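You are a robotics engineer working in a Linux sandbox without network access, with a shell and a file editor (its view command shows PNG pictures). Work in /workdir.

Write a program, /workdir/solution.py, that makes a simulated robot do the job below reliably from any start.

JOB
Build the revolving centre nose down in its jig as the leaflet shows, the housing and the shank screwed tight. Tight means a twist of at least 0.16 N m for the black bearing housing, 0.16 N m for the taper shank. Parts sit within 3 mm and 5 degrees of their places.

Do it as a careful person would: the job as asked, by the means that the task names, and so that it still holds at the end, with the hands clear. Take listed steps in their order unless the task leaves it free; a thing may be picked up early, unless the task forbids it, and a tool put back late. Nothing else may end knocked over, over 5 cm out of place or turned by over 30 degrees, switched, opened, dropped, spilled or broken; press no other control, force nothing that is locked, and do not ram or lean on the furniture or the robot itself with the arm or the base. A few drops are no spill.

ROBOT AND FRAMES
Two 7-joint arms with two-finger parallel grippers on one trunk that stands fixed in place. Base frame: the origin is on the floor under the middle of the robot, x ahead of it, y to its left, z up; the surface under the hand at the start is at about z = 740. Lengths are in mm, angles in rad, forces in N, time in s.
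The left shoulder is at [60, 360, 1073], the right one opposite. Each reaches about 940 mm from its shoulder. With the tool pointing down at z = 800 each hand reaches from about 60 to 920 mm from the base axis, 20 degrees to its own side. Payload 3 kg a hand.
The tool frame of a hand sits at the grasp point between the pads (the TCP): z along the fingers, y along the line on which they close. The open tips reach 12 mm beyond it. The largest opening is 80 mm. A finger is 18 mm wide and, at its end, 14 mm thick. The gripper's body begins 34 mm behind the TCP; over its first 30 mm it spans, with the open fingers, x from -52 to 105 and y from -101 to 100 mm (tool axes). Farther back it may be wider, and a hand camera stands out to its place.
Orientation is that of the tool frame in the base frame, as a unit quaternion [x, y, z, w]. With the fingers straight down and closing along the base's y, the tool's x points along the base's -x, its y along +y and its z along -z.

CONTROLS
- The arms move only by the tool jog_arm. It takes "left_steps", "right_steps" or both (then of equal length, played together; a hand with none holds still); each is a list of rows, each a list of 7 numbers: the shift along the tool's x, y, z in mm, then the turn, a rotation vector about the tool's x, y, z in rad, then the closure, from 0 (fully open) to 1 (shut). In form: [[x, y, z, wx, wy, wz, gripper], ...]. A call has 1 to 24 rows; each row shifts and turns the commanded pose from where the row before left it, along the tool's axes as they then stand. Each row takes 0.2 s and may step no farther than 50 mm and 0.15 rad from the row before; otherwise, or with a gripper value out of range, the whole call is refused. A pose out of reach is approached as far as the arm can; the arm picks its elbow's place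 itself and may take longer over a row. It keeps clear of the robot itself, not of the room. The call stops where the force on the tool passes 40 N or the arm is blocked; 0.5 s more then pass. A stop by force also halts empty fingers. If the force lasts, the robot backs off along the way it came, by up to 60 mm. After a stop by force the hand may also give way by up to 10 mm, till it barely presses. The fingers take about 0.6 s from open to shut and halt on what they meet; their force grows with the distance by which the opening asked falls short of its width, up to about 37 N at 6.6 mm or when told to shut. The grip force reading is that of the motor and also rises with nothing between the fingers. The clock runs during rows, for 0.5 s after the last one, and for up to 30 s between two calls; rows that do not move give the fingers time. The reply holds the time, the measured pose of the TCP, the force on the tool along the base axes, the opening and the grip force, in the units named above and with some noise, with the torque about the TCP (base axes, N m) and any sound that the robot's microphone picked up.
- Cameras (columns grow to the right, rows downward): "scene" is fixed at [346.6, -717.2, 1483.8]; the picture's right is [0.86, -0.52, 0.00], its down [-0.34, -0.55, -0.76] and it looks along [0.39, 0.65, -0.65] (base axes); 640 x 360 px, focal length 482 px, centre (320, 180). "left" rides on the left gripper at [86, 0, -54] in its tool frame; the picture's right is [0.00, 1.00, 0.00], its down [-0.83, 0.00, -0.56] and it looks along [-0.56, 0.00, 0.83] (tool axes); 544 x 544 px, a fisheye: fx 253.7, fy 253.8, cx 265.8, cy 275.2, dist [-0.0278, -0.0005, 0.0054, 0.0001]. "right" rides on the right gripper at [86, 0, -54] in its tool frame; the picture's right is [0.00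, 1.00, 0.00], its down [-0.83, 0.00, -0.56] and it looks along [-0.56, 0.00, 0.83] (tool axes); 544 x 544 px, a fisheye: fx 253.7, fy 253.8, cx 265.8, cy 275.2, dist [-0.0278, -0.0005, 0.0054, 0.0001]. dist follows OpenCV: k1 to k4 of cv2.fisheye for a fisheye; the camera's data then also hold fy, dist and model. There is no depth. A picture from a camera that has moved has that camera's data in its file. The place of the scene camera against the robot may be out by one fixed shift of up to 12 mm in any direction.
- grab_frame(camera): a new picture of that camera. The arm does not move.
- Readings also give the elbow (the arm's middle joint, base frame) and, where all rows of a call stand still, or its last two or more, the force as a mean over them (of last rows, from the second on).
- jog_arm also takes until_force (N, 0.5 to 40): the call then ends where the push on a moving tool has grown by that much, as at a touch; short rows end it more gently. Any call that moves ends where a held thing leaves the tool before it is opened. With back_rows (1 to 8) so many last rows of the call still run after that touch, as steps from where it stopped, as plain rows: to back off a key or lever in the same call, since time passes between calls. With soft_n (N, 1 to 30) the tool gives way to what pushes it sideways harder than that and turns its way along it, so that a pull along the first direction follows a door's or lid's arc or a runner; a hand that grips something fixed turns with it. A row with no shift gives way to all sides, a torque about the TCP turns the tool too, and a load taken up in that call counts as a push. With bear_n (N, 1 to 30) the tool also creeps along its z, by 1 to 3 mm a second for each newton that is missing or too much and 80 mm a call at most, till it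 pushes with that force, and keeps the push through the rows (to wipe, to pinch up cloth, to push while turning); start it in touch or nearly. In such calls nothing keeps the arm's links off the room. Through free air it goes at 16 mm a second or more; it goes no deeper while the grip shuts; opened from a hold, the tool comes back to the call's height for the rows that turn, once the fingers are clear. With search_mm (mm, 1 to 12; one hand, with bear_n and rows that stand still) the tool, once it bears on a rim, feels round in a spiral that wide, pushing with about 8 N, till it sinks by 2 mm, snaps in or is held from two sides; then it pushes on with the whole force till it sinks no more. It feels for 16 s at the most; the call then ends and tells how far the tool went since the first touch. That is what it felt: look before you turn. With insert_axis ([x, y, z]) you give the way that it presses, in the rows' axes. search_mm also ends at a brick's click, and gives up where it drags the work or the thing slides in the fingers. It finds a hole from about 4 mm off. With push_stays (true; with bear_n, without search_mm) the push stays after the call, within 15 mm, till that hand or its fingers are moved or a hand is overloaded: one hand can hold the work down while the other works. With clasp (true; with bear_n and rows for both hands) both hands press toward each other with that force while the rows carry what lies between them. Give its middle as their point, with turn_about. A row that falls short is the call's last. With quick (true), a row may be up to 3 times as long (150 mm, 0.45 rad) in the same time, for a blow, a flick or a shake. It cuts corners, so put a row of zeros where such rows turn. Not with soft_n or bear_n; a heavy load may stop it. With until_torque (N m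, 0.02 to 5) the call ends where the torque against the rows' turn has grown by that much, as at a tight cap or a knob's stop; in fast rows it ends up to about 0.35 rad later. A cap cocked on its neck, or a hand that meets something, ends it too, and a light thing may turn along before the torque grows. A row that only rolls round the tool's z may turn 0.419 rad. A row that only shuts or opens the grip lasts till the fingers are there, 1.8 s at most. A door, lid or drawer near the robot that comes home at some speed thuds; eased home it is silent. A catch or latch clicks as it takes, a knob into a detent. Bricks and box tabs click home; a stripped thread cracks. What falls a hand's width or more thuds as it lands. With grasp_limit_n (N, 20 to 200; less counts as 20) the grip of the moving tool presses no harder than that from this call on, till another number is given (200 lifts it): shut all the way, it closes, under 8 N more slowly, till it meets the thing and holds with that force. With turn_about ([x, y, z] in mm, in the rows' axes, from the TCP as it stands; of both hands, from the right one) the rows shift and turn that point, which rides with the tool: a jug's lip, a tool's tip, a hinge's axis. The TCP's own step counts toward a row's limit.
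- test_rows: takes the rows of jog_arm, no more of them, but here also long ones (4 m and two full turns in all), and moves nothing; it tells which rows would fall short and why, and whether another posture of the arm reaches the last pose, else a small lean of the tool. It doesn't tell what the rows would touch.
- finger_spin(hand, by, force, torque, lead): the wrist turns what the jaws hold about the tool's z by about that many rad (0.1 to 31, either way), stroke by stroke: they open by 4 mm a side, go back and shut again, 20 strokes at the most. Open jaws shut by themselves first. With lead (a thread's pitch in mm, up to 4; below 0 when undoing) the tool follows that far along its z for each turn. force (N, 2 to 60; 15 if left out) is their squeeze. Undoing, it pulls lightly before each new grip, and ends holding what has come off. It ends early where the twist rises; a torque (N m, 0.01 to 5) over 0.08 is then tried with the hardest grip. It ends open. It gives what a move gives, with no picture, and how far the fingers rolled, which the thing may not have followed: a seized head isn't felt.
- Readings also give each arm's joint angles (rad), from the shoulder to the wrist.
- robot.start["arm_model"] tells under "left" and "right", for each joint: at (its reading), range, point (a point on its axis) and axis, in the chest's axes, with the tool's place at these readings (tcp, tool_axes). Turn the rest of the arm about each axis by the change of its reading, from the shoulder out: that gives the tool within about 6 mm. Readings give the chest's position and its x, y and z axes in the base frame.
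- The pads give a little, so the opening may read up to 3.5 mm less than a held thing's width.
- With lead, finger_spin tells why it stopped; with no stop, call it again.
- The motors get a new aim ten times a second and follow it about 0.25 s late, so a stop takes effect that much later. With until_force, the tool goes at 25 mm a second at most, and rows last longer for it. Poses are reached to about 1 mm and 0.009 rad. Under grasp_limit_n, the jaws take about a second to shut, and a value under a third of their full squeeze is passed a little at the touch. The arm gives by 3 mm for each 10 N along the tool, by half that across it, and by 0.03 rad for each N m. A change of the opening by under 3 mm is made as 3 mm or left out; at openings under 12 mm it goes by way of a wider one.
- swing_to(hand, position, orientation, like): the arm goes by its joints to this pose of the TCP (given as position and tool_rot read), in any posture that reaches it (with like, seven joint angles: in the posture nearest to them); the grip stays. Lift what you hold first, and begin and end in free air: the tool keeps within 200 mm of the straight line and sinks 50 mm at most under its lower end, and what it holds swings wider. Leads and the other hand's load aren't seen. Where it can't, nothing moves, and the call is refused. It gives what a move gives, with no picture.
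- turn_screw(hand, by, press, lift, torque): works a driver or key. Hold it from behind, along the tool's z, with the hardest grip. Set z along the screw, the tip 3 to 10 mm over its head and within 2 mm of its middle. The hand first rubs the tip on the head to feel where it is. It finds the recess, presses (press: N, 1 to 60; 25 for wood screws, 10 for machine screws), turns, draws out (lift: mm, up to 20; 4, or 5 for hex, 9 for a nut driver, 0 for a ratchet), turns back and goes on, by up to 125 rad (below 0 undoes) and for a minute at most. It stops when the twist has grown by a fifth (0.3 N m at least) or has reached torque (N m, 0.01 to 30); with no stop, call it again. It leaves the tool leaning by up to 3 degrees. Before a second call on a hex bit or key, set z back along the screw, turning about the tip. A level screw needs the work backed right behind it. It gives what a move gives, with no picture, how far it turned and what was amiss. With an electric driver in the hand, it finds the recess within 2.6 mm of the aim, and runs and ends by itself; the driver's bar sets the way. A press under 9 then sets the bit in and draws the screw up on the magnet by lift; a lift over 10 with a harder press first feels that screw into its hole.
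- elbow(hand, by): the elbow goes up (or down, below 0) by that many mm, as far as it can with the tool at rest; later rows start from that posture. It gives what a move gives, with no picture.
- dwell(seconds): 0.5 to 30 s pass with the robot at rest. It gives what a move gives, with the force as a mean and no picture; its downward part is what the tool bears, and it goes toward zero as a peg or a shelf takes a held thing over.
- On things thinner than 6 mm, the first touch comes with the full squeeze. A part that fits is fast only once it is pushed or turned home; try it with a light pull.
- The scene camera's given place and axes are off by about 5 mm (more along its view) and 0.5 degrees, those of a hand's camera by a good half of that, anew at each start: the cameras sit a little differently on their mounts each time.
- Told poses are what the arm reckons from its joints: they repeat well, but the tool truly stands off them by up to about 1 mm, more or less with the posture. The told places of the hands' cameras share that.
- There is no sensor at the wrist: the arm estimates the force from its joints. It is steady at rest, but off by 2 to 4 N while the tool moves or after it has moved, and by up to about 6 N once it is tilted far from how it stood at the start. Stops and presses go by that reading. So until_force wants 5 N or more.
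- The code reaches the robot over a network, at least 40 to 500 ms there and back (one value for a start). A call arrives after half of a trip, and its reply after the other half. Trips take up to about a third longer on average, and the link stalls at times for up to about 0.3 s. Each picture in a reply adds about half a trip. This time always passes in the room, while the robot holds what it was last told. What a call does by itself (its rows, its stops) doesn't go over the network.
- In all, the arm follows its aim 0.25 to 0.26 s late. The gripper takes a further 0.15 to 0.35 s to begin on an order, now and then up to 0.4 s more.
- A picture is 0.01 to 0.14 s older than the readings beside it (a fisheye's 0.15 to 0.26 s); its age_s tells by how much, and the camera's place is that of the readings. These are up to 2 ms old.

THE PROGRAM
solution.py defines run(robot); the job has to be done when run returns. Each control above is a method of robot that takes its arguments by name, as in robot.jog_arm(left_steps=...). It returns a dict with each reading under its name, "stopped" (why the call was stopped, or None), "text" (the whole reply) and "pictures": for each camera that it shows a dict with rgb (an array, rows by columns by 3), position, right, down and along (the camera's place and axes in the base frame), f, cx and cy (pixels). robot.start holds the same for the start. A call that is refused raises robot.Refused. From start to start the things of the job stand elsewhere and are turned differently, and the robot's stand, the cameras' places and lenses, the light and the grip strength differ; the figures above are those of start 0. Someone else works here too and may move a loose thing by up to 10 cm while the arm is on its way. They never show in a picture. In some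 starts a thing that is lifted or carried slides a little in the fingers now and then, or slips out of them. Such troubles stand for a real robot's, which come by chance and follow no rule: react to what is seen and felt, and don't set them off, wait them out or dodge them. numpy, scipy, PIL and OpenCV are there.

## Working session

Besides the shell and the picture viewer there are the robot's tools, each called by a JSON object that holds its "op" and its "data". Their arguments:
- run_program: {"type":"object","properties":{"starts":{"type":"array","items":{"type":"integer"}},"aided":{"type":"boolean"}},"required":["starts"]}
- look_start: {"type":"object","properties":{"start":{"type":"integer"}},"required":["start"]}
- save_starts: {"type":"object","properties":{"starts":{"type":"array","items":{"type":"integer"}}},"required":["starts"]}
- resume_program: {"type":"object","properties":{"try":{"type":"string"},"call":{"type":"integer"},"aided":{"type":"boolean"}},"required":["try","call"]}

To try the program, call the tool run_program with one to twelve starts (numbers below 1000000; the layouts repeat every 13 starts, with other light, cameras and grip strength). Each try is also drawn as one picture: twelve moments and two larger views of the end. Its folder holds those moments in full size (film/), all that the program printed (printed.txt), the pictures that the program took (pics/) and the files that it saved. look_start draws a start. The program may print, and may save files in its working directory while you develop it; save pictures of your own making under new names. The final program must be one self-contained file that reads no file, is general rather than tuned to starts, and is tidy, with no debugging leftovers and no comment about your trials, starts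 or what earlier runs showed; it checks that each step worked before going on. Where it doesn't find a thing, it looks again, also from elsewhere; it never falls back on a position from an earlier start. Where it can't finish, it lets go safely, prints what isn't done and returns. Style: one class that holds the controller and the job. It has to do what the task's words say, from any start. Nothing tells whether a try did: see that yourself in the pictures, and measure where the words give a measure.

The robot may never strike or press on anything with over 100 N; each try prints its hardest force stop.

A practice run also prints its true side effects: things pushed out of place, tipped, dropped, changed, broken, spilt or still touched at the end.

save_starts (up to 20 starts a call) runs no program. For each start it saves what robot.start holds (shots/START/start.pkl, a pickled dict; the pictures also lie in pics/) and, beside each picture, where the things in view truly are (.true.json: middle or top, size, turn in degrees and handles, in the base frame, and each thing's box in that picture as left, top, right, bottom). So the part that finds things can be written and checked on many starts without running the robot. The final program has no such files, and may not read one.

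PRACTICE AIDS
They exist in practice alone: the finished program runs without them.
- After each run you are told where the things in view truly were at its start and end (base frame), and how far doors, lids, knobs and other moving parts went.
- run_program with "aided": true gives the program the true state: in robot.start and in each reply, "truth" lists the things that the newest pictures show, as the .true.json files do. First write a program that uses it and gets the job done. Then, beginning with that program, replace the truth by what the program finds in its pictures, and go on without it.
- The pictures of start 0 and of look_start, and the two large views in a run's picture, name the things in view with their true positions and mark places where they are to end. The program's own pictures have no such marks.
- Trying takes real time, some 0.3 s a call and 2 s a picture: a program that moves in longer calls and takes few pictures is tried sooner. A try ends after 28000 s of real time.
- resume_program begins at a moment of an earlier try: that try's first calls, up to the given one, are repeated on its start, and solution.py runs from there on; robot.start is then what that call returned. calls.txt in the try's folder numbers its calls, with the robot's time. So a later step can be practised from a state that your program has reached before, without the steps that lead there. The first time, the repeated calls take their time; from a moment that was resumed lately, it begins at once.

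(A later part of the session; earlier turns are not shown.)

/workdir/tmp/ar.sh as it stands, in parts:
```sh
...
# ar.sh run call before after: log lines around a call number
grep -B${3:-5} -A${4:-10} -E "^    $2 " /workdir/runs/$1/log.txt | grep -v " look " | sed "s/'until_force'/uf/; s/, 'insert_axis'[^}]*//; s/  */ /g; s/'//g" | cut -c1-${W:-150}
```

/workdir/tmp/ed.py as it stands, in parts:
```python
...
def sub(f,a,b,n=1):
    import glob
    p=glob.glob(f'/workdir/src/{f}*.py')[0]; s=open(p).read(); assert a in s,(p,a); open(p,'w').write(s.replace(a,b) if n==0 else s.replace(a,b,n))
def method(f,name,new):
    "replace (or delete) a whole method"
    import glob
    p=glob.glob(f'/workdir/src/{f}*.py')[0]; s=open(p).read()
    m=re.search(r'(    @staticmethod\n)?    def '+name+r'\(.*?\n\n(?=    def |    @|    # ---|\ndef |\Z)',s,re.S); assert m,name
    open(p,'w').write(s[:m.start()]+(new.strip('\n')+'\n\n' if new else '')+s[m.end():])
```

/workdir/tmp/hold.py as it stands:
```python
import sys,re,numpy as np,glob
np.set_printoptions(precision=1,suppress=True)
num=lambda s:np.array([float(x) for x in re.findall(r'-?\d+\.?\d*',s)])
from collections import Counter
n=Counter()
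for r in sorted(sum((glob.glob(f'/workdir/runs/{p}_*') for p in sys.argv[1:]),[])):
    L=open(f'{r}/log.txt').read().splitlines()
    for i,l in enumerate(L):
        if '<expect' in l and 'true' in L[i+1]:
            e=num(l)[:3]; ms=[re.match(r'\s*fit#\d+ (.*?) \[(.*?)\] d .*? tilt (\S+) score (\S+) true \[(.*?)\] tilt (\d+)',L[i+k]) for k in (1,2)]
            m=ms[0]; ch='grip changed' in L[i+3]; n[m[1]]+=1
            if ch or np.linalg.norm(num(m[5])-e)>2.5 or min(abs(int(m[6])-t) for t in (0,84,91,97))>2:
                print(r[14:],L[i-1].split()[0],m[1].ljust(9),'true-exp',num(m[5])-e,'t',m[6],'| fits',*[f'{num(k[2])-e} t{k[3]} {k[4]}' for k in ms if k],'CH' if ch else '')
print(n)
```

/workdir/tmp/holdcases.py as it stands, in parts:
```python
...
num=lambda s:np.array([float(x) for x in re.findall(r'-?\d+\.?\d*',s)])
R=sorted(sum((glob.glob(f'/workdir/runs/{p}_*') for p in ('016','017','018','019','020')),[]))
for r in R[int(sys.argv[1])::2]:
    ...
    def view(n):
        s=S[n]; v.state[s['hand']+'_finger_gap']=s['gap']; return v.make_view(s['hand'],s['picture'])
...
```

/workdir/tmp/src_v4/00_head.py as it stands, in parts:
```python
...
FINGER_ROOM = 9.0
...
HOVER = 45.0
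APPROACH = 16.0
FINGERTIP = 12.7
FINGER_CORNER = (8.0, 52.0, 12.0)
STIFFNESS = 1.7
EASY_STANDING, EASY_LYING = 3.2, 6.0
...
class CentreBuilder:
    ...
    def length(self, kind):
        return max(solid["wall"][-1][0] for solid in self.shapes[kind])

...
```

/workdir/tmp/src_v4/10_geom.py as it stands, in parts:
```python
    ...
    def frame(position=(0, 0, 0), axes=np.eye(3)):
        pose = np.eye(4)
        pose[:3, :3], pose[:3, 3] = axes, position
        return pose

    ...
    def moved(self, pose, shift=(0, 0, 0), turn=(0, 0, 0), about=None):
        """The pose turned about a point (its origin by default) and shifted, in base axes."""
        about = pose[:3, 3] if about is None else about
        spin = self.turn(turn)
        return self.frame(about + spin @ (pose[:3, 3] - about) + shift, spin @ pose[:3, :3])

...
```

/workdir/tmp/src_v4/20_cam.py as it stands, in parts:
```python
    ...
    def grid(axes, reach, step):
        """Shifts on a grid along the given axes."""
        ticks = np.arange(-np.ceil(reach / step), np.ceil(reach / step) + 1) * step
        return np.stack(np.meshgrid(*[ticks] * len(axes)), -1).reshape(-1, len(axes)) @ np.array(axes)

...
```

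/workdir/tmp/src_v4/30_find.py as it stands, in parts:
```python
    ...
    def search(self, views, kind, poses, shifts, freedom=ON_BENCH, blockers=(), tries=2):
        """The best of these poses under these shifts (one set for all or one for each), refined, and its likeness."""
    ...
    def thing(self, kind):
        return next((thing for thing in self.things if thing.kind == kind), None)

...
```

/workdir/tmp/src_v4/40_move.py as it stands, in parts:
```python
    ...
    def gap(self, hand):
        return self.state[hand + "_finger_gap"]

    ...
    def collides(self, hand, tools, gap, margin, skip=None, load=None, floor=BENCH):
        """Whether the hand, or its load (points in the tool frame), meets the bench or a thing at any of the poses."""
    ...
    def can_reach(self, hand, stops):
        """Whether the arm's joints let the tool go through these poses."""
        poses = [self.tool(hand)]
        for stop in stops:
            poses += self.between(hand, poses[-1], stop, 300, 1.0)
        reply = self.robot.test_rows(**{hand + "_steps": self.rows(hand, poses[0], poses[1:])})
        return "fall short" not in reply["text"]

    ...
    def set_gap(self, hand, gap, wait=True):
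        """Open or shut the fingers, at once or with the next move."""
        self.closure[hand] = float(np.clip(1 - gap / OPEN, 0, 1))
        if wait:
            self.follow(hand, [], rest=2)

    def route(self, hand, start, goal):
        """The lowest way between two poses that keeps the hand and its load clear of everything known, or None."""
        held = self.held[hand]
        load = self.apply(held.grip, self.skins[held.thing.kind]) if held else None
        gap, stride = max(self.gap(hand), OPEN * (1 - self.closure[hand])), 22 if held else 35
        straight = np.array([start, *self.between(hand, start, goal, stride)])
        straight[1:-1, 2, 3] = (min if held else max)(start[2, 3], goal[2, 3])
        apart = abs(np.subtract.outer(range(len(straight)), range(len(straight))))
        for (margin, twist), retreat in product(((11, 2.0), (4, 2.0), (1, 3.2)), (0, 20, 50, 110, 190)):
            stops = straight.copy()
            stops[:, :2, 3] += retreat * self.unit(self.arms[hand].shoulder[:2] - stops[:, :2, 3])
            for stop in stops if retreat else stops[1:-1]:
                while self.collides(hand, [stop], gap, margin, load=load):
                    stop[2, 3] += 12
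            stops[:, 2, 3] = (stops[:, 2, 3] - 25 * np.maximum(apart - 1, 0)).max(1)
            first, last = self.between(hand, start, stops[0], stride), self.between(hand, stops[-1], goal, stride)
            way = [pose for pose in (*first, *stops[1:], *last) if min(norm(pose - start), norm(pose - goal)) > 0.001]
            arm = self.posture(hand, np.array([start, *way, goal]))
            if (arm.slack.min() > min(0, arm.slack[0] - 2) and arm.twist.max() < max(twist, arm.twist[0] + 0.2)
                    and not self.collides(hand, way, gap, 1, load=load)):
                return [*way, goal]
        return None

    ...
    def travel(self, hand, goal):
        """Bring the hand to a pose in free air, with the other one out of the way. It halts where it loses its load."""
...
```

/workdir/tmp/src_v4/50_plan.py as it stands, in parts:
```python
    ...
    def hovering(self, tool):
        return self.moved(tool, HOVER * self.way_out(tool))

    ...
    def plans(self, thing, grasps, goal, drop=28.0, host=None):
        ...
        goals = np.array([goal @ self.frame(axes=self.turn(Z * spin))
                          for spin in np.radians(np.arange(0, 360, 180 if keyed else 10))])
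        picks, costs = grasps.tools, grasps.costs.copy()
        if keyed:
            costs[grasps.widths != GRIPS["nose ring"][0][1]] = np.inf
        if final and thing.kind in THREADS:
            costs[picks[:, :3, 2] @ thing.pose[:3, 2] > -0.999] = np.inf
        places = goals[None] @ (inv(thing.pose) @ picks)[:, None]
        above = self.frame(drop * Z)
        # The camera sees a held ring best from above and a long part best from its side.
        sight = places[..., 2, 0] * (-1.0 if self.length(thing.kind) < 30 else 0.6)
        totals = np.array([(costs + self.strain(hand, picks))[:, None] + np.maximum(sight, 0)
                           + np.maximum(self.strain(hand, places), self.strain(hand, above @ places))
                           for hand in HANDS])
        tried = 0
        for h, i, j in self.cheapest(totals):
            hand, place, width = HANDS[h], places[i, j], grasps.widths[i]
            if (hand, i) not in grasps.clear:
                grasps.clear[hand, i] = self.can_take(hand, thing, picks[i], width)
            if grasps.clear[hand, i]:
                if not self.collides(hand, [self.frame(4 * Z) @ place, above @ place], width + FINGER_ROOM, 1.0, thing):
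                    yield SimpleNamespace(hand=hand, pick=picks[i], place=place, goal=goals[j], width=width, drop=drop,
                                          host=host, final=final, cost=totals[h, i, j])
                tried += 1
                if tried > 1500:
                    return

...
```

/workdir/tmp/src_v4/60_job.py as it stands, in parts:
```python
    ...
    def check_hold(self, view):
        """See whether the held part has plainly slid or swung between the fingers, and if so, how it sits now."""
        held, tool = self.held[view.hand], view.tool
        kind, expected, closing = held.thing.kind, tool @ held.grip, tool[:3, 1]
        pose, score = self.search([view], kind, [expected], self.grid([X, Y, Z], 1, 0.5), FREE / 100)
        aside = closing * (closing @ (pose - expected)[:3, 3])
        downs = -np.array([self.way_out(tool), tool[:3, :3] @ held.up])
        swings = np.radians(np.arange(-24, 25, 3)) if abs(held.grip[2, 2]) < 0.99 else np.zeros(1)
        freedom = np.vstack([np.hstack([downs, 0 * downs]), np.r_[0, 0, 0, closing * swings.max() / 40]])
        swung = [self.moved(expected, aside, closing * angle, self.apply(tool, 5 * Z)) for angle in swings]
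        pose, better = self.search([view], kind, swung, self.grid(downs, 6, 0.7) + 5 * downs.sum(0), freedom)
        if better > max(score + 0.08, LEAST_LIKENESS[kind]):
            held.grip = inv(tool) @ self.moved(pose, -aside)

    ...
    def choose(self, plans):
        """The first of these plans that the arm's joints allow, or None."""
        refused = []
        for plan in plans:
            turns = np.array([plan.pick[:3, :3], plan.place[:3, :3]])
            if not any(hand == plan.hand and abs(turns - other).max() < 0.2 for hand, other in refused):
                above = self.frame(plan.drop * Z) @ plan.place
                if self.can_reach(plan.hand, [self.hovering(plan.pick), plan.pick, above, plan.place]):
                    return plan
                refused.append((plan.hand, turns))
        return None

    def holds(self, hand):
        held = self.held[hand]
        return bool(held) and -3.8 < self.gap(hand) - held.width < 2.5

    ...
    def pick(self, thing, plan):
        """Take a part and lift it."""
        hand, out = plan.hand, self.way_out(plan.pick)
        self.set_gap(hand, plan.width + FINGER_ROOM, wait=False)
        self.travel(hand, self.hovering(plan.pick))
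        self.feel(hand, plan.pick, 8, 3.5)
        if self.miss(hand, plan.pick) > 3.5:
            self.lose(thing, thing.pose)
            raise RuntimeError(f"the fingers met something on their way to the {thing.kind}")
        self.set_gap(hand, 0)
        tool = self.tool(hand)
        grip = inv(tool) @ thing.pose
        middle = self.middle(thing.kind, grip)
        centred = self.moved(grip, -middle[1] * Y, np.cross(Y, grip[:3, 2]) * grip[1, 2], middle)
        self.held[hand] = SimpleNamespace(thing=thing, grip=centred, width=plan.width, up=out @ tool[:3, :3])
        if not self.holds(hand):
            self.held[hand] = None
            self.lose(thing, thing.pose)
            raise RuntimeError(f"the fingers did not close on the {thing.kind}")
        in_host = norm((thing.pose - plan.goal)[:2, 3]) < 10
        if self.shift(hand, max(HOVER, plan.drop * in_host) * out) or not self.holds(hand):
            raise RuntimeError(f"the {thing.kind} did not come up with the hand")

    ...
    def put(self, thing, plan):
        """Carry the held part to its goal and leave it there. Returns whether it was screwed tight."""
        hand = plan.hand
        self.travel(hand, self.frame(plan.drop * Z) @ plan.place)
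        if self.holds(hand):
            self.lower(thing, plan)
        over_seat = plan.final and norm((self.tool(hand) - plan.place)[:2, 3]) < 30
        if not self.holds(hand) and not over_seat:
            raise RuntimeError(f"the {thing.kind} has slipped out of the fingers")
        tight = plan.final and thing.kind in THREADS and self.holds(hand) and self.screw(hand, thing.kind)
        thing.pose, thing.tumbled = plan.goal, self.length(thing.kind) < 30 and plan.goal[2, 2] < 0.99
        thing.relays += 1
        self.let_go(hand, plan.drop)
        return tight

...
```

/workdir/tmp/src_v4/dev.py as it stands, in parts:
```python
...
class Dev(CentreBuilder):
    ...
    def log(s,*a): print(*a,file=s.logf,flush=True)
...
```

```bash
cd /workdir && sed -n 1,114p src/20_cam.py; cd tmp; OMP_NUM_THREADS=1 python3 hold.py 025 027; python3 - <<'EOF'
import re,glob,numpy as np
from collections import defaultdict
D=defaultdict(list)
for r in sorted(glob.glob('/workdir/runs/02[57]_*')+glob.glob('/workdir/runs/020_*')+glob.glob('/workdir/runs/01[789]_*')):
    L=open(f'{r}/log.txt').read().splitlines()
    for i,l in enumerate(L):
        if '<expect' in l:
            ms=[re.match(r'\s*fit#\d+ (.*?) \[(.*?)\] d .*? tilt (\S+) score (\S+)',L[i+k]) for k in (1,2)]
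            if all(ms): D[ms[0][1]].append((float(ms[0][4]),r[14:17]))
for k,v in D.items(): print(k,len(v),sorted(v)[:12],np.median([a for a,b in v]))
EOF
```

```text
    # ------------------------------------------------------------------ pictures

    def make_view(self, hand, picture):
        """A hand camera's picture with its colour gradients and the tool pose that it was taken from."""
        axes = Rotation.from_matrix(np.transpose([picture[k] for k in ("right", "down", "along")])).as_matrix()
        told = self.frame(picture["position"], axes)
        if hand not in self.mount:
            self.told_mount[hand] = self.mount[hand] = inv(self.tool(hand)) @ told
        rgb = cv2.GaussianBlur(np.asarray(picture["rgb"], np.float32), (0, 0), 0.7)
        red, green, blue = cv2.split(np.log(rgb + 25))
        tint = cv2.GaussianBlur(cv2.merge([red - green, (red + green) / 2 - blue]), (0, 0), 0.7)
        colour = np.dstack([(red + green + blue) / 3, 2 * tint])
        dx, dy = cv2.Sobel(colour, -1, 1, 0, scale=1 / 8), cv2.Sobel(colour, -1, 0, 1, scale=1 / 8)
        xx, yy, xy = (dx * dx).sum(2), (dy * dy).sum(2), (dx * dy).sum(2)
        grain = 3 * np.median((xx + yy)[150:350, 150:400]) + 0.012 ** 2
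        view = SimpleNamespace(
            hand=hand, tool=told @ inv(self.told_mount[hand]), gap=self.gap(hand), lens=picture,
            dx=dx, dy=dy, grain=grain, edges=cv2.merge([xx - yy, 2 * xy]) / (xx + yy + grain)[..., None])
        bench = MAP[10:190:5, ::5]
        near = self.in_sight(view, bench) & (norm(bench - view.tool[:3, 3], axis=-1) < view.tool[2, 3] - BENCH + 160)
        view.colour = colour - np.median(self.sample(colour, self.project(view, bench))[near] if near.any()
                                         else colour[150:350, 150:400].reshape(-1, 3), 0)
        return view

    def camera(self, view):
        return view.tool @ self.mount[view.hand]

    def project(self, view, points):
        x, y, z = np.moveaxis(self.unapply(self.camera(view), points), -1, 0)
        lens, r = view.lens, np.sqrt(x * x + y * y) + 1e-9
        angle = np.arctan2(r, z)
        scale = angle * np.polyval([*lens["dist"][::-1], 1], angle * angle) / r
        return np.stack([lens["f"] * scale * x + lens["cx"], lens["fy"] * scale * y + lens["cy"]], -1) - 0.5

    @staticmethod
    def sample(image, pixels, how=cv2.INTER_LINEAR):
        return cv2.remap(image, pixels.astype(np.float32), None, how)

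    def in_sight(self, view, points):
        """Which points lie within the picture and are not hidden by the camera's own hand."""
        lens = view.lens
        seen = norm(self.project(view, points) - (lens["cx"], lens["cy"]), axis=-1) < lens["f"]
        eye = self.mount[view.hand][:3, 3]
        per_step = 1 / (self.unapply(view.tool, points) - eye + 1e-9)
        for low, high in self.hand_boxes(view.gap)[:5]:
            a, b = (low - eye) * per_step, (high - eye) * per_step
            enter, leave = np.minimum(a, b).max(-1), np.maximum(a, b).min(-1)
            seen &= (enter > leave) | (enter > 0.99)
        return seen

    def edges_in(self, view, kind, pose, spacing=2.5, blockers=()):
        """A thing's visible edge points with their pixels and their normals in the picture."""
        eye = self.camera(view)[:3, 3]
        points, ways = self.outline(kind, pose, eye, spacing * norm(self.middle(kind, pose) - eye) / view.lens["f"])
        seen = self.in_sight(view, points) | (kind == "pads")
        for other, place in blockers:
            seen &= ~self.hidden(self.shapes[other], self.unapply(place, points), self.unapply(place, eye))
        points, ways = points[seen], ways[seen]
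        pixels = self.project(view, points)
        along = self.project(view, points + 0.05 * ways) - pixels
        along /= norm(along, axis=1)[:, None] + 1e-12
        return points, pixels, along[:, ::-1] * (1, -1)

    def pixel_rates(self, view, points):
        """How the points' pixels move for each millimetre along the base axes."""
        return (self.project(view, points[:, None] + 0.5 * np.eye(3))
                - self.project(view, points[:, None] - 0.5 * np.eye(3)))

    @staticmethod
    def doubled(ways):
        """Directions with their angles doubled, so that opposite ones are alike."""
        return np.stack([ways[:, 0] ** 2 - ways[:, 1] ** 2, 2 * ways[:, 0] * ways[:, 1]], 1)

    def agreement(self, views, kind, pose, shifts=np.zeros((1, 3)), spacing=2.5, blockers=()):
        """For each shift of the pose, how well the pictures' edges follow the thing's (0: chance, 1: fully)."""
        total, count = np.zeros(len(shifts)), 0
        for view in views:
            points, pixels, normal = self.edges_in(view, kind, pose, spacing, blockers)
            if len(points):
                found = self.sample(view.edges, pixels + np.tensordot(shifts, self.pixel_rates(view, points), (1, 1)))
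                total += found.reshape(len(shifts), -1) @ self.doubled(normal).ravel()
                count += len(points)
        return total / (count + 5)

    def misfit(self, view, kind, pose, reach, blockers=()):
        """Match a thing's edges to the picture's within reach pixels: points, rates, offsets and weights."""
        points, pixels, normal = self.edges_in(view, kind, pose, blockers=blockers)
        if not len(points):
            return points, points, np.zeros(0), np.zeros(0)
        steps = np.arange(-2 * reach - 1, 2 * reach + 1.1, 0.5)
        line = pixels[:, None] + steps[:, None] * normal[:, None]
        dx, dy = self.sample(view.dx, line, cv2.INTER_CUBIC), self.sample(view.dy, line, cv2.INTER_CUBIC)
        nx, ny = normal[:, :1, None], normal[:, 1:, None]
        across, along = ((dx * nx + dy * ny) ** 2).sum(2), ((dy * nx - dx * ny) ** 2).sum(2)
        before, here, after = across[:, :-2], across[:, 1:-1], across[:, 2:]
        merit = (here / (here + 8 * along[:, 1:-1] + 2 * view.grain) * (here > before) * (here >= after)
                 * np.exp(-0.5 * (steps[1:-1] / reach) ** 2))
        best = np.arange(len(points)), merit.argmax(1)
        bend = np.minimum(before[best] - 2 * here[best] + after[best], -1e-12)
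        offsets = steps[1:-1][best[1]] + np.clip(0.25 * (before[best] - after[best]) / bend, -0.5, 0.5)
        return points, np.einsum("nij,nj->ni", self.pixel_rates(view, points), normal), offsets, merit[best]

    def refine(self, views, kind, pose, freedom, blockers=(), reaches=(3, 2, 1.4, 1, 1)):
        """Move a pose till its edges lie on the pictures'. Rows of freedom are shifts and turns about its middle."""
        for reach in reaches:
            points, rates, offsets, weights = map(np.concatenate, zip(
                *(self.misfit(view, kind, pose, reach, blockers) for view in views)))
            middle = self.middle(kind, pose)
            slopes = np.hstack([rates, np.cross(points - middle, rates)]) @ freedom.T * weights[:, None]
            step = np.linalg.solve(slopes.T @ slopes + np.eye(len(freedom)), slopes.T @ (offsets * weights)) @ freedom
            pose = self.moved(pose, step[:3], step[3:], middle)
        return pose

    @staticmethod
025_start21 30 nose ring true-exp [-0.6  5.7  0.7] t 1 | fits [0.5 1.  1. ] t0.4 0.42 [ 0.5 -0.   2.2] t0.5 0.41 
025_start29 190 housing   true-exp [ 0.6 -2.2 -4.9] t 109 | fits [ 0.  -1.   0.5] t83.1 0.41 [ 0.  -0.5 -4.7] t73.1 0.55 CH
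025_start30 46 nose ring true-exp [ 0.4  1.4 -4.8] t 0 | fits [-0. -1. -1.] t0.3 0.36 [ 0.   0.  -4.5] t0.2 0.70 CH
025_start31 224 housing   true-exp [ 1.  -0.2 -1.9] t 103 | fits [-0.  1.  1.] t82.9 0.44 [ 1.6 -0.6 -2.7] t75.7 0.58 CH
025_start31 333 shank     true-exp [ 0.1 -0.8 -2.6] t 0 | fits [-0.5 -1.  -1. ] t0.1 0.58 [ 0.  -0.  -2.9] t0.0 0.72 CH
027_start104 46 nose ring true-exp [-0.6 -2.6 -0.1] t 0 | fits [0. 1. 0.] t0.4 0.65 [ 0.  -0.2 -0.2] t1.8 0.65 
027_start108 45 nose ring true-exp [-0.5 -2.4  0.8] t 0 | fits [-0.5 -1.  -1. ] t0.5 0.63 [-0.5 -0.  -1.5] t0.5 0.59 
027_start108 281 shank     true-exp [-0.7 -0.6 -2.7] t 0 | fits [ 0.  1. -1.] t0.4 0.60 [-0.2  0.7 -1.7] t0.8 0.68 
027_start109 30 nose ring true-exp [-0.3 -4.1  0.9] t 1 | fits [ 0. -1. -1.] t0.6 0.45 [ 0.  -0.  -3.4] t0.5 0.56 CH
027_start110 196 housing   true-exp [ 0.6 -1.4 -2. ] t 1 | fits [ 0.  0. -1.] t0.2 0.56 [-0.   0.2 -1.1] t0.2 0.56 
027_start110 211 housing   true-exp [ -9.8 -18.  -23.3] t 35 | fits [ 1.   1.  -0.5] t0.6 0.17 [  0.3  -0.1 -13.4] t0.6 0.20 
027_start110 222 housing   true-exp [ -9.5 -18.9 -18.1] t 22 | fits [-0.5  0.5 -0.5] t0.7 0.23 [ -0.5   0.3 -12.5] t0.6 0.28 
027_start110 278 housing   true-exp [ 0.6  2.2 -1. ] t 4 | fits [-0.   1.  -0.5] t0.4 0.33 [-0.2  2.4  0.2] t5.8 0.50 CH
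Counter({'housing': 40, 'shank': 40, 'spindle': 17, 'nose ring': 16})
nose ring 43 [(0.36, '025'), (0.42, '025'), (0.45, '027'), (0.53, '019'), (0.55, '017'), (0.55, '020'), (0.56, '017'), (0.57, '017'), (0.57, '018'), (0.57, '019'), (0.57, '020'), (0.58, '018')] 0.63
spindle 46 [(0.12, '018'), (0.31, '017'), (0.37, '020'), (0.42, '018'), (0.43, '025'), (0.45, '018'), (0.45, '019'), (0.45, '020'), (0.46, '017'), (0.46, '027'), (0.47, '020'), (0.47, '025')] 0.515
housing 88 [(0.17, '027'), (0.23, '027'), (0.33, '027'), (0.41, '025'), (0.43, '017'), (0.43, '017'), (0.43, '017'), (0.43, '027'), (0.44, '025'), (0.45, '017'), (0.45, '019'), (0.45, '019')] 0.565
shank 92 [(0.24, '017'), (0.27, '017'), (0.27, '017'), (0.28, '019'), (0.29, '018'), (0.29, '019'), (0.29, '020'), (0.3, '017'), (0.3, '018'), (0.31, '020'), (0.31, '020'), (0.32, '017')] 0.54
```

```bash
cd /workdir && awk '/^    25[0-9] /{f=1} f{print} /^    320 /{exit}' runs/027_start110/log.txt | grep -E "fit#|plan|\{|##|<|STOP|!!" | sed "s/'until_force'/uf/; s/, 'insert_axis'[^}]*//; s/  */ /g; s/'//g" | cut -c1-190; grep -n "def search" -A20 src/30_find.py | head -30; cat tmp/shots.py; cat tmp/ed.py
```

```text
 fit#40 housing [ 694.96 -304.1 763.8 ] d [0.06 1.32 0. ] tilt 83.2 score 0.65 true [695.0, -304.0, 764.0] tilt 97 yaw -21.0
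 fit#41 housing [ 695.2 -303.83 763.36] d [ 0.24 0.27 -0.44] tilt 83.2 score 0.66 true [695.0, -304.0, 764.0] tilt 97 yaw -21.0
 fit#42 housing [ 695.23 -303.73 763.21] d [ 0.34 1.69 -12.29] tilt 83.0 score 0.65 true [695.0, -304.0, 764.0] tilt 97 yaw -21.0
 fit#43 housing [ 695.28 -303.78 763.24] d [ 0.04 -0.05 0.03] tilt 83.0 score 0.66 true [695.0, -304.0, 764.0] tilt 97 yaw -21.0
 fit#44 housing [ 695.24 -303.79 763.28] d [ 0.34 1.63 -0.52] tilt 83.0 score 0.66 true [695.0, -304.0, 764.0] tilt 97 yaw -21.0
 plan 7.3s right 2>2 w40 cost 0.4 final False
 258 R 10 {uf: 8} t664 [688.3, -314.0, 764.9] 2d F [0.5, 0.0, 1.6] gap 48.8 0.0 
 <expect [ 643.46 -242.93 792.66]
 fit#45 housing [ 643.01 -241.94 793.65] d [-0.45 0.99 1. ] tilt 83.3 score 0.69 true [644.0, -241.0, 794.0] tilt 97 yaw -168.0
 fit#46 housing [ 643.08 -242.94 793.14] d [ 0.05 -2.23 -4.16] tilt 82.6 score 0.67 true [644.0, -241.0, 794.0] tilt 97 yaw -168.0
 264 R 9 {uf: 7} t679 [644.2, -229.2, 765.6] 2d F [-0.2, -1.4, -0.9] gap 39.6 25.4 STOP row 9: TOUCH 
 < put False
## state266 done=8
 fit#47 housing [ 646.06 -240.29 763.8 ] d [2.06 1.71 0. ] tilt 83.2 score 0.72 true [646.0, -240.0, 764.0] tilt 97 yaw -169.0
 fit#48 housing [ 646.13 -240.34 763.4 ] d [ 0.07 -0.06 -0.4 ] tilt 83.2 score 0.72 true [646.0, -240.0, 764.0] tilt 97 yaw -169.0
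 plan 1.3s right 48>50 w40 cost 4.4 final False
 274 R 10 {uf: 8} t701 [645.2, -214.7, 764.4] 48d F [1.7, 0.4, 1.1] gap 49.6 0.1 
 <expect [ 683.44 -299.18 803.99]
 fit#49 housing [ 683.43 -298.15 803.5 ] d [-0.02 1.02 -0.49] tilt 0.4 score 0.33 true [684.0, -297.0, 803.0] tilt 4 yaw 151.0
 fit#50 housing [ 683.22 -296.8 804.15] d [ 0.95 -6.62 -1.85] tilt 5.8 score 0.50 true [684.0, -297.0, 803.0] tilt 4 yaw 151.0
 !! grip changed [-1.66 0. 1.71] [ 0. -6.16 0. ]
 280 R 9 {uf: 7} t714 [683.9, -303.7, 801.9] 44d F [0.1, -1.4, -3.2] gap 39.6 24.8 STOP row 7: TOUCH 
 < put False
## state282 done=8
 fit#51 housing [ 683.34 -300.14 775.5 ] d [-0.66 -0.14 11.7 ] tilt 0.0 score 0.76 true [684.0, -300.0, 775.0] tilt 0 yaw 150.0
 fit#52 housing [ 683.59 -300.14 774.86] d [ 0.25 -0.01 -0.64] tilt 0.0 score 0.79 true [684.0, -300.0, 775.0] tilt 0 yaw 150.0
 plan 1.5s right 0>0 w40 cost 0.1 final True
 289 R 10 {uf: 8} t732 [684.1, -300.3, 789.7] 0d F [-0.5, 0.3, 3.6] gap 49.6 0.0 
 <expect [ 770.32 -160.24 899.51]
 fit#53 housing [ 770.35 -160.23 899.53] d [0.03 0.01 0.01] tilt 0.4 score 0.68 true [770.0, -161.0, 900.0] tilt 0 yaw 160.0
 fit#54 housing [ 770.43 -160.31 899.77] d [-0. -0. 0.26] tilt 0.2 score 0.68 true [770.0, -161.0, 900.0] tilt 0 yaw 160.0
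 fit#55 work [ 769.48 -159.8 793.8 ] d [-0.56 1.24 0. ] tilt 0.0 score 0.53 
 295 R 18 {uf: 7} t746 [769.5, -160.3, 846.3] 0d F [0.2, 0.3, 1.0] gap 40.0 24.6 STOP row 16: TOUCH 
 296 R 6 {uf: 7} t748 [769.5, -160.3, 846.3] 0d F [0.5, 0.0, 1.2] gap 40.0 25.2 STOP row 4: TOUCH 
 297 R finger_spin {by: 31, force: 20, torque: 0.6, lead: 1.5} t814 [769.9, -161.0, 844.2] 0d F [0.3, -0.2, 1.7] gap 60.7 0.0 fingers rolled: 18.5 / strokes: 7
 300 R 10 {until_torque: 0.4} t821 [769.8, -161.3, 844.2] 0d F [3.3, -1.6, 0.5] gap 40.0 25.1 Tz 0.08 
 302 R finger_spin {by: 31, force: 20, torque: 0.6, lead: 1.5} t877 [769.7, -160.3, 845.1] 0d F [0.9, 0.8, 1.1] gap 60.7 0.0 STOP it turns too hard, or the strokes slip, at about 0.50 N m fi
 305 R 10 {until_torque: 0.4} t883 [769.4, -160.3, 845.5] 0d F [0.2, -0.3, 0.1] gap 40.0 25.1 STOP row 3: the torque grew by the amount asked Tz -0.05 
 309 R 10 {until_torque: 0.4} t890 [769.4, -160.3, 846.6] 0d F [-0.9, 0.0, 4.0] gap 40.0 25.2 STOP row 3: the torque grew by the amount asked Tz -0.13 
 < screw True
 < put True
 314 R 20 {uf: 12} t903 [770.3, -161.3, 873.1] 0d F [0.0, -0.2, 1.9] gap 19.2 0.0 STOP row 20: TOUCH 
 < press -0.39693548903824194
## state315 done=9
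 fit#56 block [ 759.72 -455.98 765.28] d [ 0.43 1.08 -0.72] tilt 0.0 score 0.79 
94:    def search(self, views, kind, poses, shifts, freedom=ON_BENCH, blockers=(), tries=2):
95-        """The best of these poses under these shifts (one set for all or one for each), refined, and its likeness."""
96-        shifts = np.broadcast_to(shifts, (len(poses), *np.shape(shifts)[-2:]))
97-        scores = np.array([self.agreement(views, kind, *pair, 3.5, blockers) for pair in zip(poses, shifts)])
98-        found = []
99-        for i in np.argsort(-scores.max(1))[:tries]:
100-            pose = self.moved(poses[i], shifts[i, scores[i].argmax()])
101-            pose = self.refine(views, kind, pose, freedom, blockers, reaches=(1.5, 1.2, 1, 1))
102-            found.append((pose, self.likeness(views, kind, pose, blockers)))
103-        return max(found, key=lambda pair: pair[1])
104-
105-    def read_map(self, values, points):
106-        return self.sample(values, (points - MAP[0, 0])[..., 1::-1] / MAP_STEP, cv2.INTER_NEAREST)
107-
108-    def relief(self, skip=None):
109-        """The heights of the known things over the map."""
110-        heights, levels = np.zeros(MAP.shape[:2], np.float32), np.arange(1.0, 130)
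111-        for thing in self.things:
112-            if thing is not skip:
113-                cells = self.footprint(thing, 0)
114-                columns = MAP[cells][:, None] * (1, 1, 0) + np.outer(BENCH + levels, Z)
--
119:    def search_tumbled(self, views, kind, spot, relief, step, blockers=()):
120-        """Look near a spot for a part that may have come to rest in any attitude, on or against anything."""
121-        pitch = 15 if self.length(kind) < 30 else 8
122-        tilts = {"nose ring": range(0, 181, pitch)}.get(kind, range(0, 91, pitch))
123-        if self.length(kind) > 30:
124-            tilts = (0, 180, *(RESTS[kind][0][0] + pitch * np.arange(-4, 5)))
125-        poses = [self.rest_pose(kind, spot, (tilt, 15), yaw) for tilt in tilts
126-                 for yaw in np.linspace(0, 2 * np.pi, int(360 / pitch * np.sin(np.radians(tilt))) + 1, endpoint=False)]
from off import *
def load_run(run,lo=0,hi=14):
    d=pickle.load(open(f'/workdir/runs/{run}/shots.pkl','rb'))
    st=pickle.load(open('/workdir/shots/1/start.pkl','rb')); v=CentreBuilder(SimpleNamespace(start=st))
    v.mount,v.told_mount=d['mount'],d['told']; W=[]
    for s in d['shots']:
        if lo<=s['n']<=hi:
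            v.state[s['hand']+'_finger_gap']=s['gap']; w=v.make_view(s['hand'],s['picture']); w.n=s['n']; w.truth=s['truth']; W.append(w)
    return v,W
import re
def sub(f,a,b,n=1):
    import glob
    p=glob.glob(f'/workdir/src/{f}*.py')[0]; s=open(p).read(); assert a in s,(p,a); open(p,'w').write(s.replace(a,b) if n==0 else s.replace(a,b,n))
def method(f,name,new):
    "replace (or delete) a whole method"
    import glob
    p=glob.glob(f'/workdir/src/{f}*.py')[0]; s=open(p).read()
    m=re.search(r'(    @staticmethod\n)?    def '+name+r'\(.*?\n\n(?=    def |    @|    # ---|\ndef |\Z)',s,re.S); assert m,name
    open(p,'w').write(s[:m.start()]+(new.strip('\n')+'\n\n' if new else '')+s[m.end():])
```

```bash
cd /workdir/tmp && python3 - <<'EOF'
from ed import *
sub('00','APPROACH = 16.0\n','APPROACH = 16.0\n# How far a long part can slide between the fingers and still be held.\nSLIDE = 28.0\n')
sub('40','''        for (margin, twist), retreat in product(((11, 2.0), (4, 2.0), (1, 3.2)), (0, 20, 50, 110, 190)):
''','''        demands = ((11, self.sag(hand), 2.0), (4, 0, 2.0), (1, 0, 3.2))
        for (margin, sag, twist), retreat in product(demands, (0, 20, 50, 110, 190)):
''')
sub('40','''                while self.collides(hand, [stop], gap, margin, load=load):
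''','''                while self.collides(hand, [stop, self.moved(stop, -sag * Z)], gap, margin, load=load):
''')
sub('40','''    def route(self, hand, start, goal):
''','''    def sag(self, hand):
        """The room to leave under what the hand carries, in case it slides."""
        held = self.held[hand]
        return SLIDE if held and self.length(held.thing.kind) > 30 else 0.0

    def route(self, hand, start, goal):
''')
sub('60','''        self.travel(hand, self.frame(plan.drop * Z) @ plan.place)
        if self.holds(hand):
''','''        self.travel(hand, self.frame((plan.drop + self.sag(hand)) * Z) @ plan.place)
        if self.holds(hand):
''')
sub('60','''        pose, better = self.search([view], kind, swung, self.grid(downs, 6, 0.7) + 5 * downs.sum(0), freedom)
''','''        reach = max(self.sag(view.hand) / 4, 5)
        slides = self.grid(downs, reach + 1, 0.7) + reach * downs.sum(0)
        pose, better = self.search([view], kind, swung, slides, freedom)
''')
sub('60','''                self.set_gap(hand, 0)
                tight =''','''                self.set_gap(hand, 0)
                if self.gap(hand) < 8:
                    return False
                tight =''')
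EOF
sed -i "s/('016','017','018','019','020')/('017','018','019','020','025','027')/" holdcases.py; head -12 off.py
export OMP_NUM_THREADS=1; (python3 holdcases.py 0 > h0.txt 2>&1 & python3 holdcases.py 1 > h1.txt 2>&1; wait); cat h0.txt h1.txt | sort
```

```text
import sys,glob,pickle,time,json,re
exec(compile(''.join(open(f).read() for f in sorted(glob.glob('/workdir/src/[0-9]*.py'))),'/workdir/tmp/built.py','exec'))
open('/workdir/tmp/built.py','w').write(''.join(open(f).read() for f in sorted(glob.glob('/workdir/src/[0-9]*.py'))))
np.set_printoptions(precision=2,suppress=True,linewidth=200)
NAMES={'bronze nose ring':'nose ring','pointed spindle':'spindle','large ball bearing':'large bearing','bronze spacer':'spacer','black thrust washer':'washer','ball cage':'cage','small ball bearing':'small bearing','black bearing housing':'housing','taper shank':'shank'}
def load(s,keep=None):
    st,D=pickle.load(open(f'/workdir/runs/005_start{s}/data.pkl','rb'))
    v=CentreBuilder(SimpleNamespace(start=st))
    W=[v.make_view(h,st['pictures'][h]) for h in('left','right')]
    for w in W: w.tag='start'; w.truth=st['truth']
    for o in D:
        if keep and NAMES.get(o['tag'],o['tag']) not in (*keep,'survey'): continue
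017_start1 196 housing true [0.7 0.3 0. ] 100 | fit [-0.1  1.2 -0.2] 100 0.47 +0.03  REAL
017_start12 185 housing true [-0.2 -0.4  1.4] 98 | fit [-10.5  -4.4 -23.5] 114 -0.08 +0.09  
017_start3 350 housing true [-0.  -2.6 -3.5] 106 | fit [ 0.  -0.3 -3.5] 104 0.43 +0.13 CH REAL
017_start4 30 nose ring true [-0.5 -1.2 -3.4] 1 | fit [-0.2  0.1 -4.2] 0 0.28 +0.29 CH REAL
017_start7 48 spindle true [ 1.7 -0.5  0.1] 1 | fit [-0.3  0.   0.9] 1 0.72 +0.09 CH 
018_start10 454 shank true [1.1 5.1 0.9] 1 | fit [0.5 3.4 1.1] 4 0.60 +0.05  REAL
018_start13 541 shank true [-1.6 -1.8  1.4] 0 | fit [-0.   0.  -1.1] 0 0.61 -0.00  REAL
018_start19 30 nose ring true [ 0.7 -2.8  0.5] 0 | fit [-0.5  0.  -1.4] 0 0.72 -0.03  REAL
018_start9 169 spindle true [  0.8   2.7 -15.4] 67 | fit [  0.4   2.9 -16.6] 69 0.09 +0.38 CH REAL
019_start11 89 spindle true [-0.8  3.7 -1.1] 3 | fit [ 0.   2.7 -1. ] 4 0.36 +0.14 CH REAL
019_start18 495 housing true [-1.6  0.4 -3.7] 108 | fit [-1.1  0.7 -6.1] 111 0.55 +0.10 CH REAL
019_start19 425 housing true [ 2.2 -0.8 -1.1] 1 | fit [ 0.1 -0.1 -0.5] 1 0.56 +0.00  REAL
019_start19 518 shank true [ 1.  -2.4 -0.4] 92 | fit [ 0.1 -0.  -1.4] 91 0.67 +0.01  REAL
019_start19 62 nose ring true [1.5 0.6 2. ] 0 | fit [-0.  -0.   1.9] 0 0.66 -0.07  REAL
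020_start22 240 housing true [-0.9 -2.   1.5] 0 | fit [ 0.  -0.   0.4] 0 0.71 -0.03  REAL
020_start22 293 shank true [-0.7 -2.2  1.1] 1 | fit [ 0.2 -0.1 -0.9] 0 0.73 -0.01  REAL
020_start28 290 shank true [-0.9  4.9  2.9] 1 | fit [  0.5  13.1 -13.1] 15 0.32 +0.09 CH REAL
020_start28 296 shank true [-0.2  7.5  3.4] 3 | fit [0.2 7.9 3. ] 8 0.32 +0.22 CH REAL
025_start21 30 nose ring true [-0.6  5.7  0.7] 1 | fit [ 0.5 -0.   2.3] 0 0.43 -0.00  REAL
025_start29 190 housing true [ 0.6 -2.2 -4.9] 109 | fit [ 0.4 -0.4 -4.7] 107 0.40 +0.15 CH REAL
025_start30 46 nose ring true [ 0.4  1.4 -4.8] 0 | fit [ 0.  -0.  -4.5] 0 0.37 +0.33 CH REAL
025_start31 224 housing true [ 1.  -0.2 -1.9] 103 | fit [ 0.7 -1.4 -2.9] 105 0.42 +0.10 CH REAL
025_start31 333 shank true [ 0.1 -0.8 -2.6] 0 | fit [ 0.1 -0.  -2.9] 0 0.58 +0.14 CH REAL
025_start33 53 spindle true [-0.3 -0.6  1.2] 0 | fit [-0.3  1.1 -8.3] 2 0.83 +0.07  
025_start38 30 housing true [-0.5 -0.8  1.5] 98 | fit [ -9.1  -4.5 -25.5] 112 -0.05 +0.05  
027_start104 46 nose ring true [-0.6 -2.6 -0.1] 0 | fit [-0.  -0.2 -0.2] 2 0.65 -0.01  REAL
027_start108 227 housing true [-0.6  1.1 -0.9] 2 | fit [-0.2  1.9 -0.2] 3 0.44 +0.06  
027_start108 281 shank true [-0.7 -0.6 -2.7] 0 | fit [-0.3  0.6 -1.7] 1 0.60 +0.06  REAL
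027_start108 45 nose ring true [-0.5 -2.4  0.8] 0 | fit [-0.5 -0.  -1.3] 0 0.63 -0.03  REAL
027_start109 30 nose ring true [-0.3 -4.1  0.9] 1 | fit [ 0.  -0.  -3.3] 0 0.48 +0.09 CH REAL
027_start110 196 housing true [ 0.6 -1.4 -2. ] 1 | fit [-0.1  0.2 -1.2] 0 0.56 +0.00  REAL
027_start110 211 housing true [ -9.8 -18.  -23.3] 35 | fit [ -0.    0.1 -16.7] 0 0.17 +0.06  REAL
027_start110 222 housing true [ -9.5 -18.9 -18.1] 22 | fit [ -0.2   0.1 -12.6] 0 0.23 +0.06  REAL
027_start110 278 housing true [ 0.6  2.2 -1. ] 4 | fit [-0.2  2.4  0.2] 6 0.34 +0.16 CH REAL
```

```bash
cd /workdir/tmp && python3 - <<'EOF'
from ed import *
method('40','sag','''
    def sag(self, kind):
        """The room to leave under a carried part, in case it slides."""
        return SLIDE if self.length(kind) > 30 else 0.0
''')
sub('40','((11, self.sag(hand), 2.0),','((11, self.sag(held.thing.kind) if held else 0, 2.0),')
sub('40','[stop, self.moved(stop, -sag * Z)]','[self.moved(stop, -down * Z) for down in {0, sag}]')
sub('40','''                while self.collides(hand, [self.moved(stop, -down * Z) for down in {0, sag}], gap, margin, load=load):
''','''                while self.collides(hand, [self.moved(stop, -by * Z) for by in {0, sag}], gap, margin, load=load):
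''')
sub('60','self.frame((plan.drop + self.sag(hand)) * Z) @ plan.place)','plan.above)')
sub('60','self.sag(view.hand)','self.sag(kind)')
sub('60','''                above = self.frame(plan.drop * Z) @ plan.place
                if self.can_reach(plan.hand, [self.hovering(plan.pick), plan.pick, above, plan.place]):
''','''                if self.can_reach(plan.hand, [self.hovering(plan.pick), plan.pick, plan.above, plan.place]):
''')
sub('50','above = self.frame(drop * Z)\n','above = self.frame((drop + self.sag(thing.kind)) * Z)\n')
sub('50','''                if not self.collides(hand, [self.frame(4 * Z) @ place, above @ place], width + FINGER_ROOM, 1.0, thing):
                    yield SimpleNamespace(hand=hand, pick=picks[i], place=place, goal=goals[j], width=width, drop=drop,
                                          host=host, final=final, cost=totals[h, i, j])
''','''                way_down = [above @ place, self.moved(place, drop * Z), self.moved(place, 4 * Z)]
                if not self.collides(hand, way_down[::-1], width + FINGER_ROOM, 1.0, thing):
                    yield SimpleNamespace(hand=hand, pick=picks[i], above=way_down[0], place=place, goal=goals[j],
                                          width=width, drop=drop, host=host, final=final, cost=totals[h, i, j])
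''')
sub('50','''                way_down = [above @ place, self.moved(place, drop * Z), self.moved(place, 4 * Z)]
                if not self.collides(hand, way_down[::-1], width + FINGER_ROOM, 1.0, thing):
                    yield SimpleNamespace(hand=hand, pick=picks[i], above=way_down[0], place=place, goal=goals[j],
''','''                way_up = [self.moved(place, 4 * Z), self.moved(place, drop * Z), above @ place]
                if not self.collides(hand, way_up, width + FINGER_ROOM, 1.0, thing):
                    yield SimpleNamespace(hand=hand, pick=picks[i], above=way_up[-1], place=place, goal=goals[j],
''')
EOF
cat pl.sh; cat pl.py 2>/dev/null | head -70; grep -n "plan.drop\|\.drop" ../src/*.py *.py | cut -c1-170
```

```text
export OMP_NUM_THREADS=1; python3 plan.py 1 2 3 4 5 6 > p1.txt &  python3 plan.py 7 8 9 10 11 12 > p2.txt; wait; cat p1.txt p2.txt | python3 -c "
import sys,re
for l in sys.stdin:
    P=l.strip().split('|'); print('|'.join(p for i,p in enumerate(P) if i in(0,2,9,10) or 'NO' in p or re.search(r'h1[1-9]\d',p)).replace(' R0>0',' ^'))"
../src/60_job.py:226:        if self.shift(hand, max(HOVER, plan.drop * in_host) * out) or not self.holds(hand):
../src/60_job.py:237:        hand, entered = plan.hand, plan.drop - APPROACH - 3.5
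../src/60_job.py:241:            self.go(hand, self.frame((plan.drop - 8) * Z) @ place, 5)
../src/60_job.py:253:            self.shift(hand, (plan.drop - height) * Z, rest=2)
../src/60_job.py:275:        self.let_go(hand, plan.drop)
built.py:1283:                above = self.frame(plan.drop * Z) @ plan.place
built.py:1328:        if self.shift(hand, max(HOVER, plan.drop * in_host) * out) or not self.holds(hand):
built.py:1339:        hand, entered = plan.hand, plan.drop - APPROACH - 3.5
built.py:1343:            self.go(hand, self.frame((plan.drop - 8) * Z) @ place, 5)
built.py:1355:            self.shift(hand, (plan.drop - height) * Z, rest=2)
built.py:1368:        self.travel(hand, self.frame((plan.drop + self.sag(hand)) * Z) @ plan.place)
built.py:1377:        self.let_go(hand, plan.drop)
e10.py:38:sub('60','''        self.let_go(hand, plan.drop)
e10.py:41:        self.let_go(hand, plan.drop)
final.py:1245:                above = self.frame(plan.drop * Z) @ plan.place
final.py:1289:        if self.shift(hand, max(HOVER, plan.drop * in_host) * out) or not self.holds(hand):
final.py:1300:        hand, entered = plan.hand, plan.drop - APPROACH - 3.5
final.py:1304:            self.go(hand, self.frame((plan.drop - 8) * Z) @ place, 5)
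final.py:1316:            self.shift(hand, (plan.drop - height) * Z, rest=2)
final.py:1329:        self.travel(hand, self.frame(plan.drop * Z) @ plan.place)
final.py:1338:        self.let_go(hand, plan.drop)
final_v4.py:1273:                above = self.frame(plan.drop * Z) @ plan.place
final_v4.py:1318:        if self.shift(hand, max(HOVER, plan.drop * in_host) * out) or not self.holds(hand):
final_v4.py:1329:        hand, entered = plan.hand, plan.drop - APPROACH - 3.5
final_v4.py:1333:            self.go(hand, self.frame((plan.drop - 8) * Z) @ place, 5)
final_v4.py:1345:            self.shift(hand, (plan.drop - height) * Z, rest=2)
final_v4.py:1358:        self.travel(hand, self.frame(plan.drop * Z) @ plan.place)
final_v4.py:1367:        self.let_go(hand, plan.drop)
plan.py:9:        w=v.route(p.hand,v.moved(p.pick,HOVER*v.way_out(p.pick)),v.frame(p.drop*Z)@p.place); g=v.held[p.hand].grip; v.held[p.hand]=None; th.pose=p.goal; M=np.ar
```

```bash
cd /workdir/tmp && diff -r src_v4 ../src | grep -c '^[<>]'; cp p1.txt p1_old.txt; cp p2.txt p2_old.txt; sed -i 's/v.frame(p.drop\*Z)@p.place/p.above/' plan.py && time sh pl.sh; echo OLD; cat p1_old.txt p2_old.txt | python3 -c "
import sys,re
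for l in sys.stdin:
    P=l.strip().split('|'); print('|'.join(p for i,p in enumerate(P) if i in(0,2,9,10) or 'NO' in p).replace(' R0>0',' ^'))"
```

```text
31
1 12s |spi R45>-40 3.6 n25 h111|was L20>20 1.7 n9 h114|hou R17>-8L 3.7 n12 h80 R52>-45 4.1 n16 h50 ^ 0.2 n10 h128|sha R41>-50 3.8 n24 h79 ^ 0.5 n20 h112
2 7s |spi R-1>-1 0.4 n18 h50 x597 R44>-40 3.0 n15 h87|hou R52>-45 4.2 n25 h65 tw1.6 ^ 0.5 n10 h117|sha R12>2 1.4 n10 h64 R46>-45 3.6 n16 h73 ^ 1.0 n20 h112
3 9s |spi R28>-60 4.4 n22 h84|lar ^ 0.4 n8 h110|hou R2>2 1.0 n9 h79 R52>-45 3.9 n17 h50 ^ 0.4 n11 h111|sha R1>1 0.7 n13 h84 R32>-60 4.3 n17 h81 ^ 0.9 n20 h112
4 8s |spi L44>-40 3.3 n20 h104|was L20>20 1.8 n9 h114|sma R25>25 2.0 n9 h112|hou R52>-45 3.8 n16 h50 ^ 0.2 n10 h128|sha R32>-60 4.8 n30 h71 ^ 0.5 n20 h112
5 37s |spi R-8>-2 1.1 n7 h48 R39>-45 3.1 n15 h86|was R15>15 1.4 n9 h110|hou L38>34 4.8 n21 h87 L52>-45 4.0 n24 h58 ^ 0.1 n10 h128|sha R-9>-9 1.0 n3 h52 R46>-45 3.5 n16 h82 ^ 0.5 n20 h112
6 8s |spi R35>-50 3.5 n21 h101|hou R52>-45 4.1 n26 h57 x572 tw1.6 ^ 0.1 n10 h118|sha R1>1 0.5 n7 h81 R46>-45 3.5 n16 h78 ^ 0.5 n20 h112
7 8s |spi R-24>60 4.4 n17 h100|hou R52>-45 3.9 n19 h56 ^ 0.1 n10 h117|sha R-14>-17 1.4 n14 h87 R46>-45 3.6 n16 h78 ^ 0.5 n20 h112
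8 9s |spi R34>-50 3.4 n18 h97 x600|hou R-13>-13 1.4 n11 h68 R52>-45 3.7 n16 h50 ^ 0.4 n22 h96|sha R6>6 1.0 n22 h44 x600 R46>-45 3.5 n16 h72 ^ 1.0 n20 h112
9 11s  early larg R15>15 2.1 n11 h50|spi R39>-45 3.2 n19 h92|hou R2>2 0.2 n5 h49 R48>-50 4.4 n18 h53 ^ 0.4 n10 h118|sha R41>-50 3.5 n19 h73 x571 ^ 0.9 n20 h112
10 9s |spi R-24>-21 2.6 n21 h95 R39>-45 3.1 n16 h88|was L20>20 1.7 n9 h114|hou L52>-45 4.1 n26 h57 tw1.5 ^ 0.2 n10 h128|sha R-14>-17 1.4 n16 h98 R46>-45 3.6 n16 h72 ^ 0.5 n20 h112
11 9s |spi R25>10 2.8 n1 h0 NOWAY R44>-40 3.0 n15 h82|was L20>20 1.8 n9 h114|hou R20>2 1.6 n12 h44 R52>-45 3.8 n16 h50 ^ 0.2 n10 h117|sha R46>-45 3.6 n24 h74 x577 ^ 0.5 n20 h112
12 15s |spi R44>-40 3.0 n16 h82|sma R-5>-5 1.1 n8 h110|hou R-33>-7L 3.5 n16 h114 R52>-45 3.9 n17 h66 ^ 0.1 n10 h117|sha R1>1 0.5 n11 h66 R46>-45 3.6 n17 h86 ^ 0.4 n20 h112
OLD
1 15s |spi R45>-40 3.6 n24 h86|hou R17>-8L 3.7 n11 h54 R52>-45 4.1 n16 h22 ^ 0.2 n10 h101|sha R41>-50 3.8 n24 h56 ^ 0.5 n18 h87
2 10s |spi R-1>-1 0.4 n17 h29 x597 R44>-40 3.0 n15 h63|hou R52>-45 4.2 n25 h42 tw1.6 ^ 0.4 n10 h97|sha R12>2 1.4 n10 h42 R46>-45 3.6 n16 h46 ^ 0.8 n17 h83
3 12s |spi R28>-60 4.4 n21 h60|hou R2>2 1.0 n8 h59 R52>-45 3.9 n16 h22 ^ 0.4 n10 h97|sha R1>1 0.7 n12 h58 R32>-60 4.3 n16 h56 ^ 0.8 n18 h87
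4 11s |spi L44>-40 3.3 n20 h77|hou R52>-45 3.8 n16 h22 ^ 0.2 n10 h101|sha R32>-60 4.8 n30 h42 ^ 0.5 n17 h83
5 60s |spi R-8>-2 1.1 n7 h30 R39>-45 3.1 n15 h60|hou L38>34 4.8 n20 h60 L52>-45 4.0 n24 h33 ^ 0.1 n10 h101|sha R-9>-9 1.0 n3 h34 R46>-45 3.5 n16 h55 ^ 0.5 n16 h84
6 11s |spi R35>-50 3.5 n20 h75|hou R52>-45 4.1 n26 h33 x572 tw1.6 ^ 0.1 n10 h97|sha R1>1 0.5 n7 h49 R46>-45 3.5 n16 h53 ^ 0.5 n16 h84
7 11s |spi R-24>60 4.4 n16 h79|hou R52>-45 3.9 n17 h30 ^ 0.1 n10 h97|sha R-14>-17 1.4 n14 h61 R46>-45 3.6 n16 h52 ^ 0.4 n16 h89
8 12s |spi R34>-50 3.4 n18 h75 x600|hou R-13>-13 1.4 n11 h41 R52>-45 3.7 n16 h23 ^ 0.4 n22 h76|sha R6>6 1.0 n22 h26 x600 R46>-45 3.5 n16 h46 ^ 0.8 n18 h87
9 17s  early larg R15>15 2.1 n11 h50|spi R39>-45 3.2 n17 h64|hou R2>2 0.2 n5 h31 R48>-50 4.4 n16 h22 ^ 0.4 n10 h97|sha R41>-50 3.5 n17 h45 x581 ^ 0.8 n18 h87
10 12s |spi R-24>-21 2.6 n19 h71 R39>-45 3.1 n15 h65|hou L52>-45 4.1 n26 h32 tw1.5 ^ 0.2 n10 h101|sha R-14>-17 1.4 n14 h74 R46>-45 3.6 n16 h48 ^ 0.5 n17 h83
11 14s |spi R25>10 2.8 n1 h0 NOWAY R44>-40 3.0 n15 h58|hou R20>2 1.6 n12 h29 R52>-45 3.8 n16 h22 ^ 0.1 n10 h97|sha R46>-45 3.6 n24 h49 x577 ^ 0.5 n18 h87
12 23s |spi R44>-40 3.0 n16 h57|hou R-33>-7L 3.5 n14 h96 R52>-45 3.9 n16 h33 ^ 0.1 n10 h97|sha R1>1 0.5 n10 h37 R46>-45 3.6 n17 h56 ^ 0.4 n16 h84
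real	1m20.666s
user	2m16.297s
sys	0m4.424s
```

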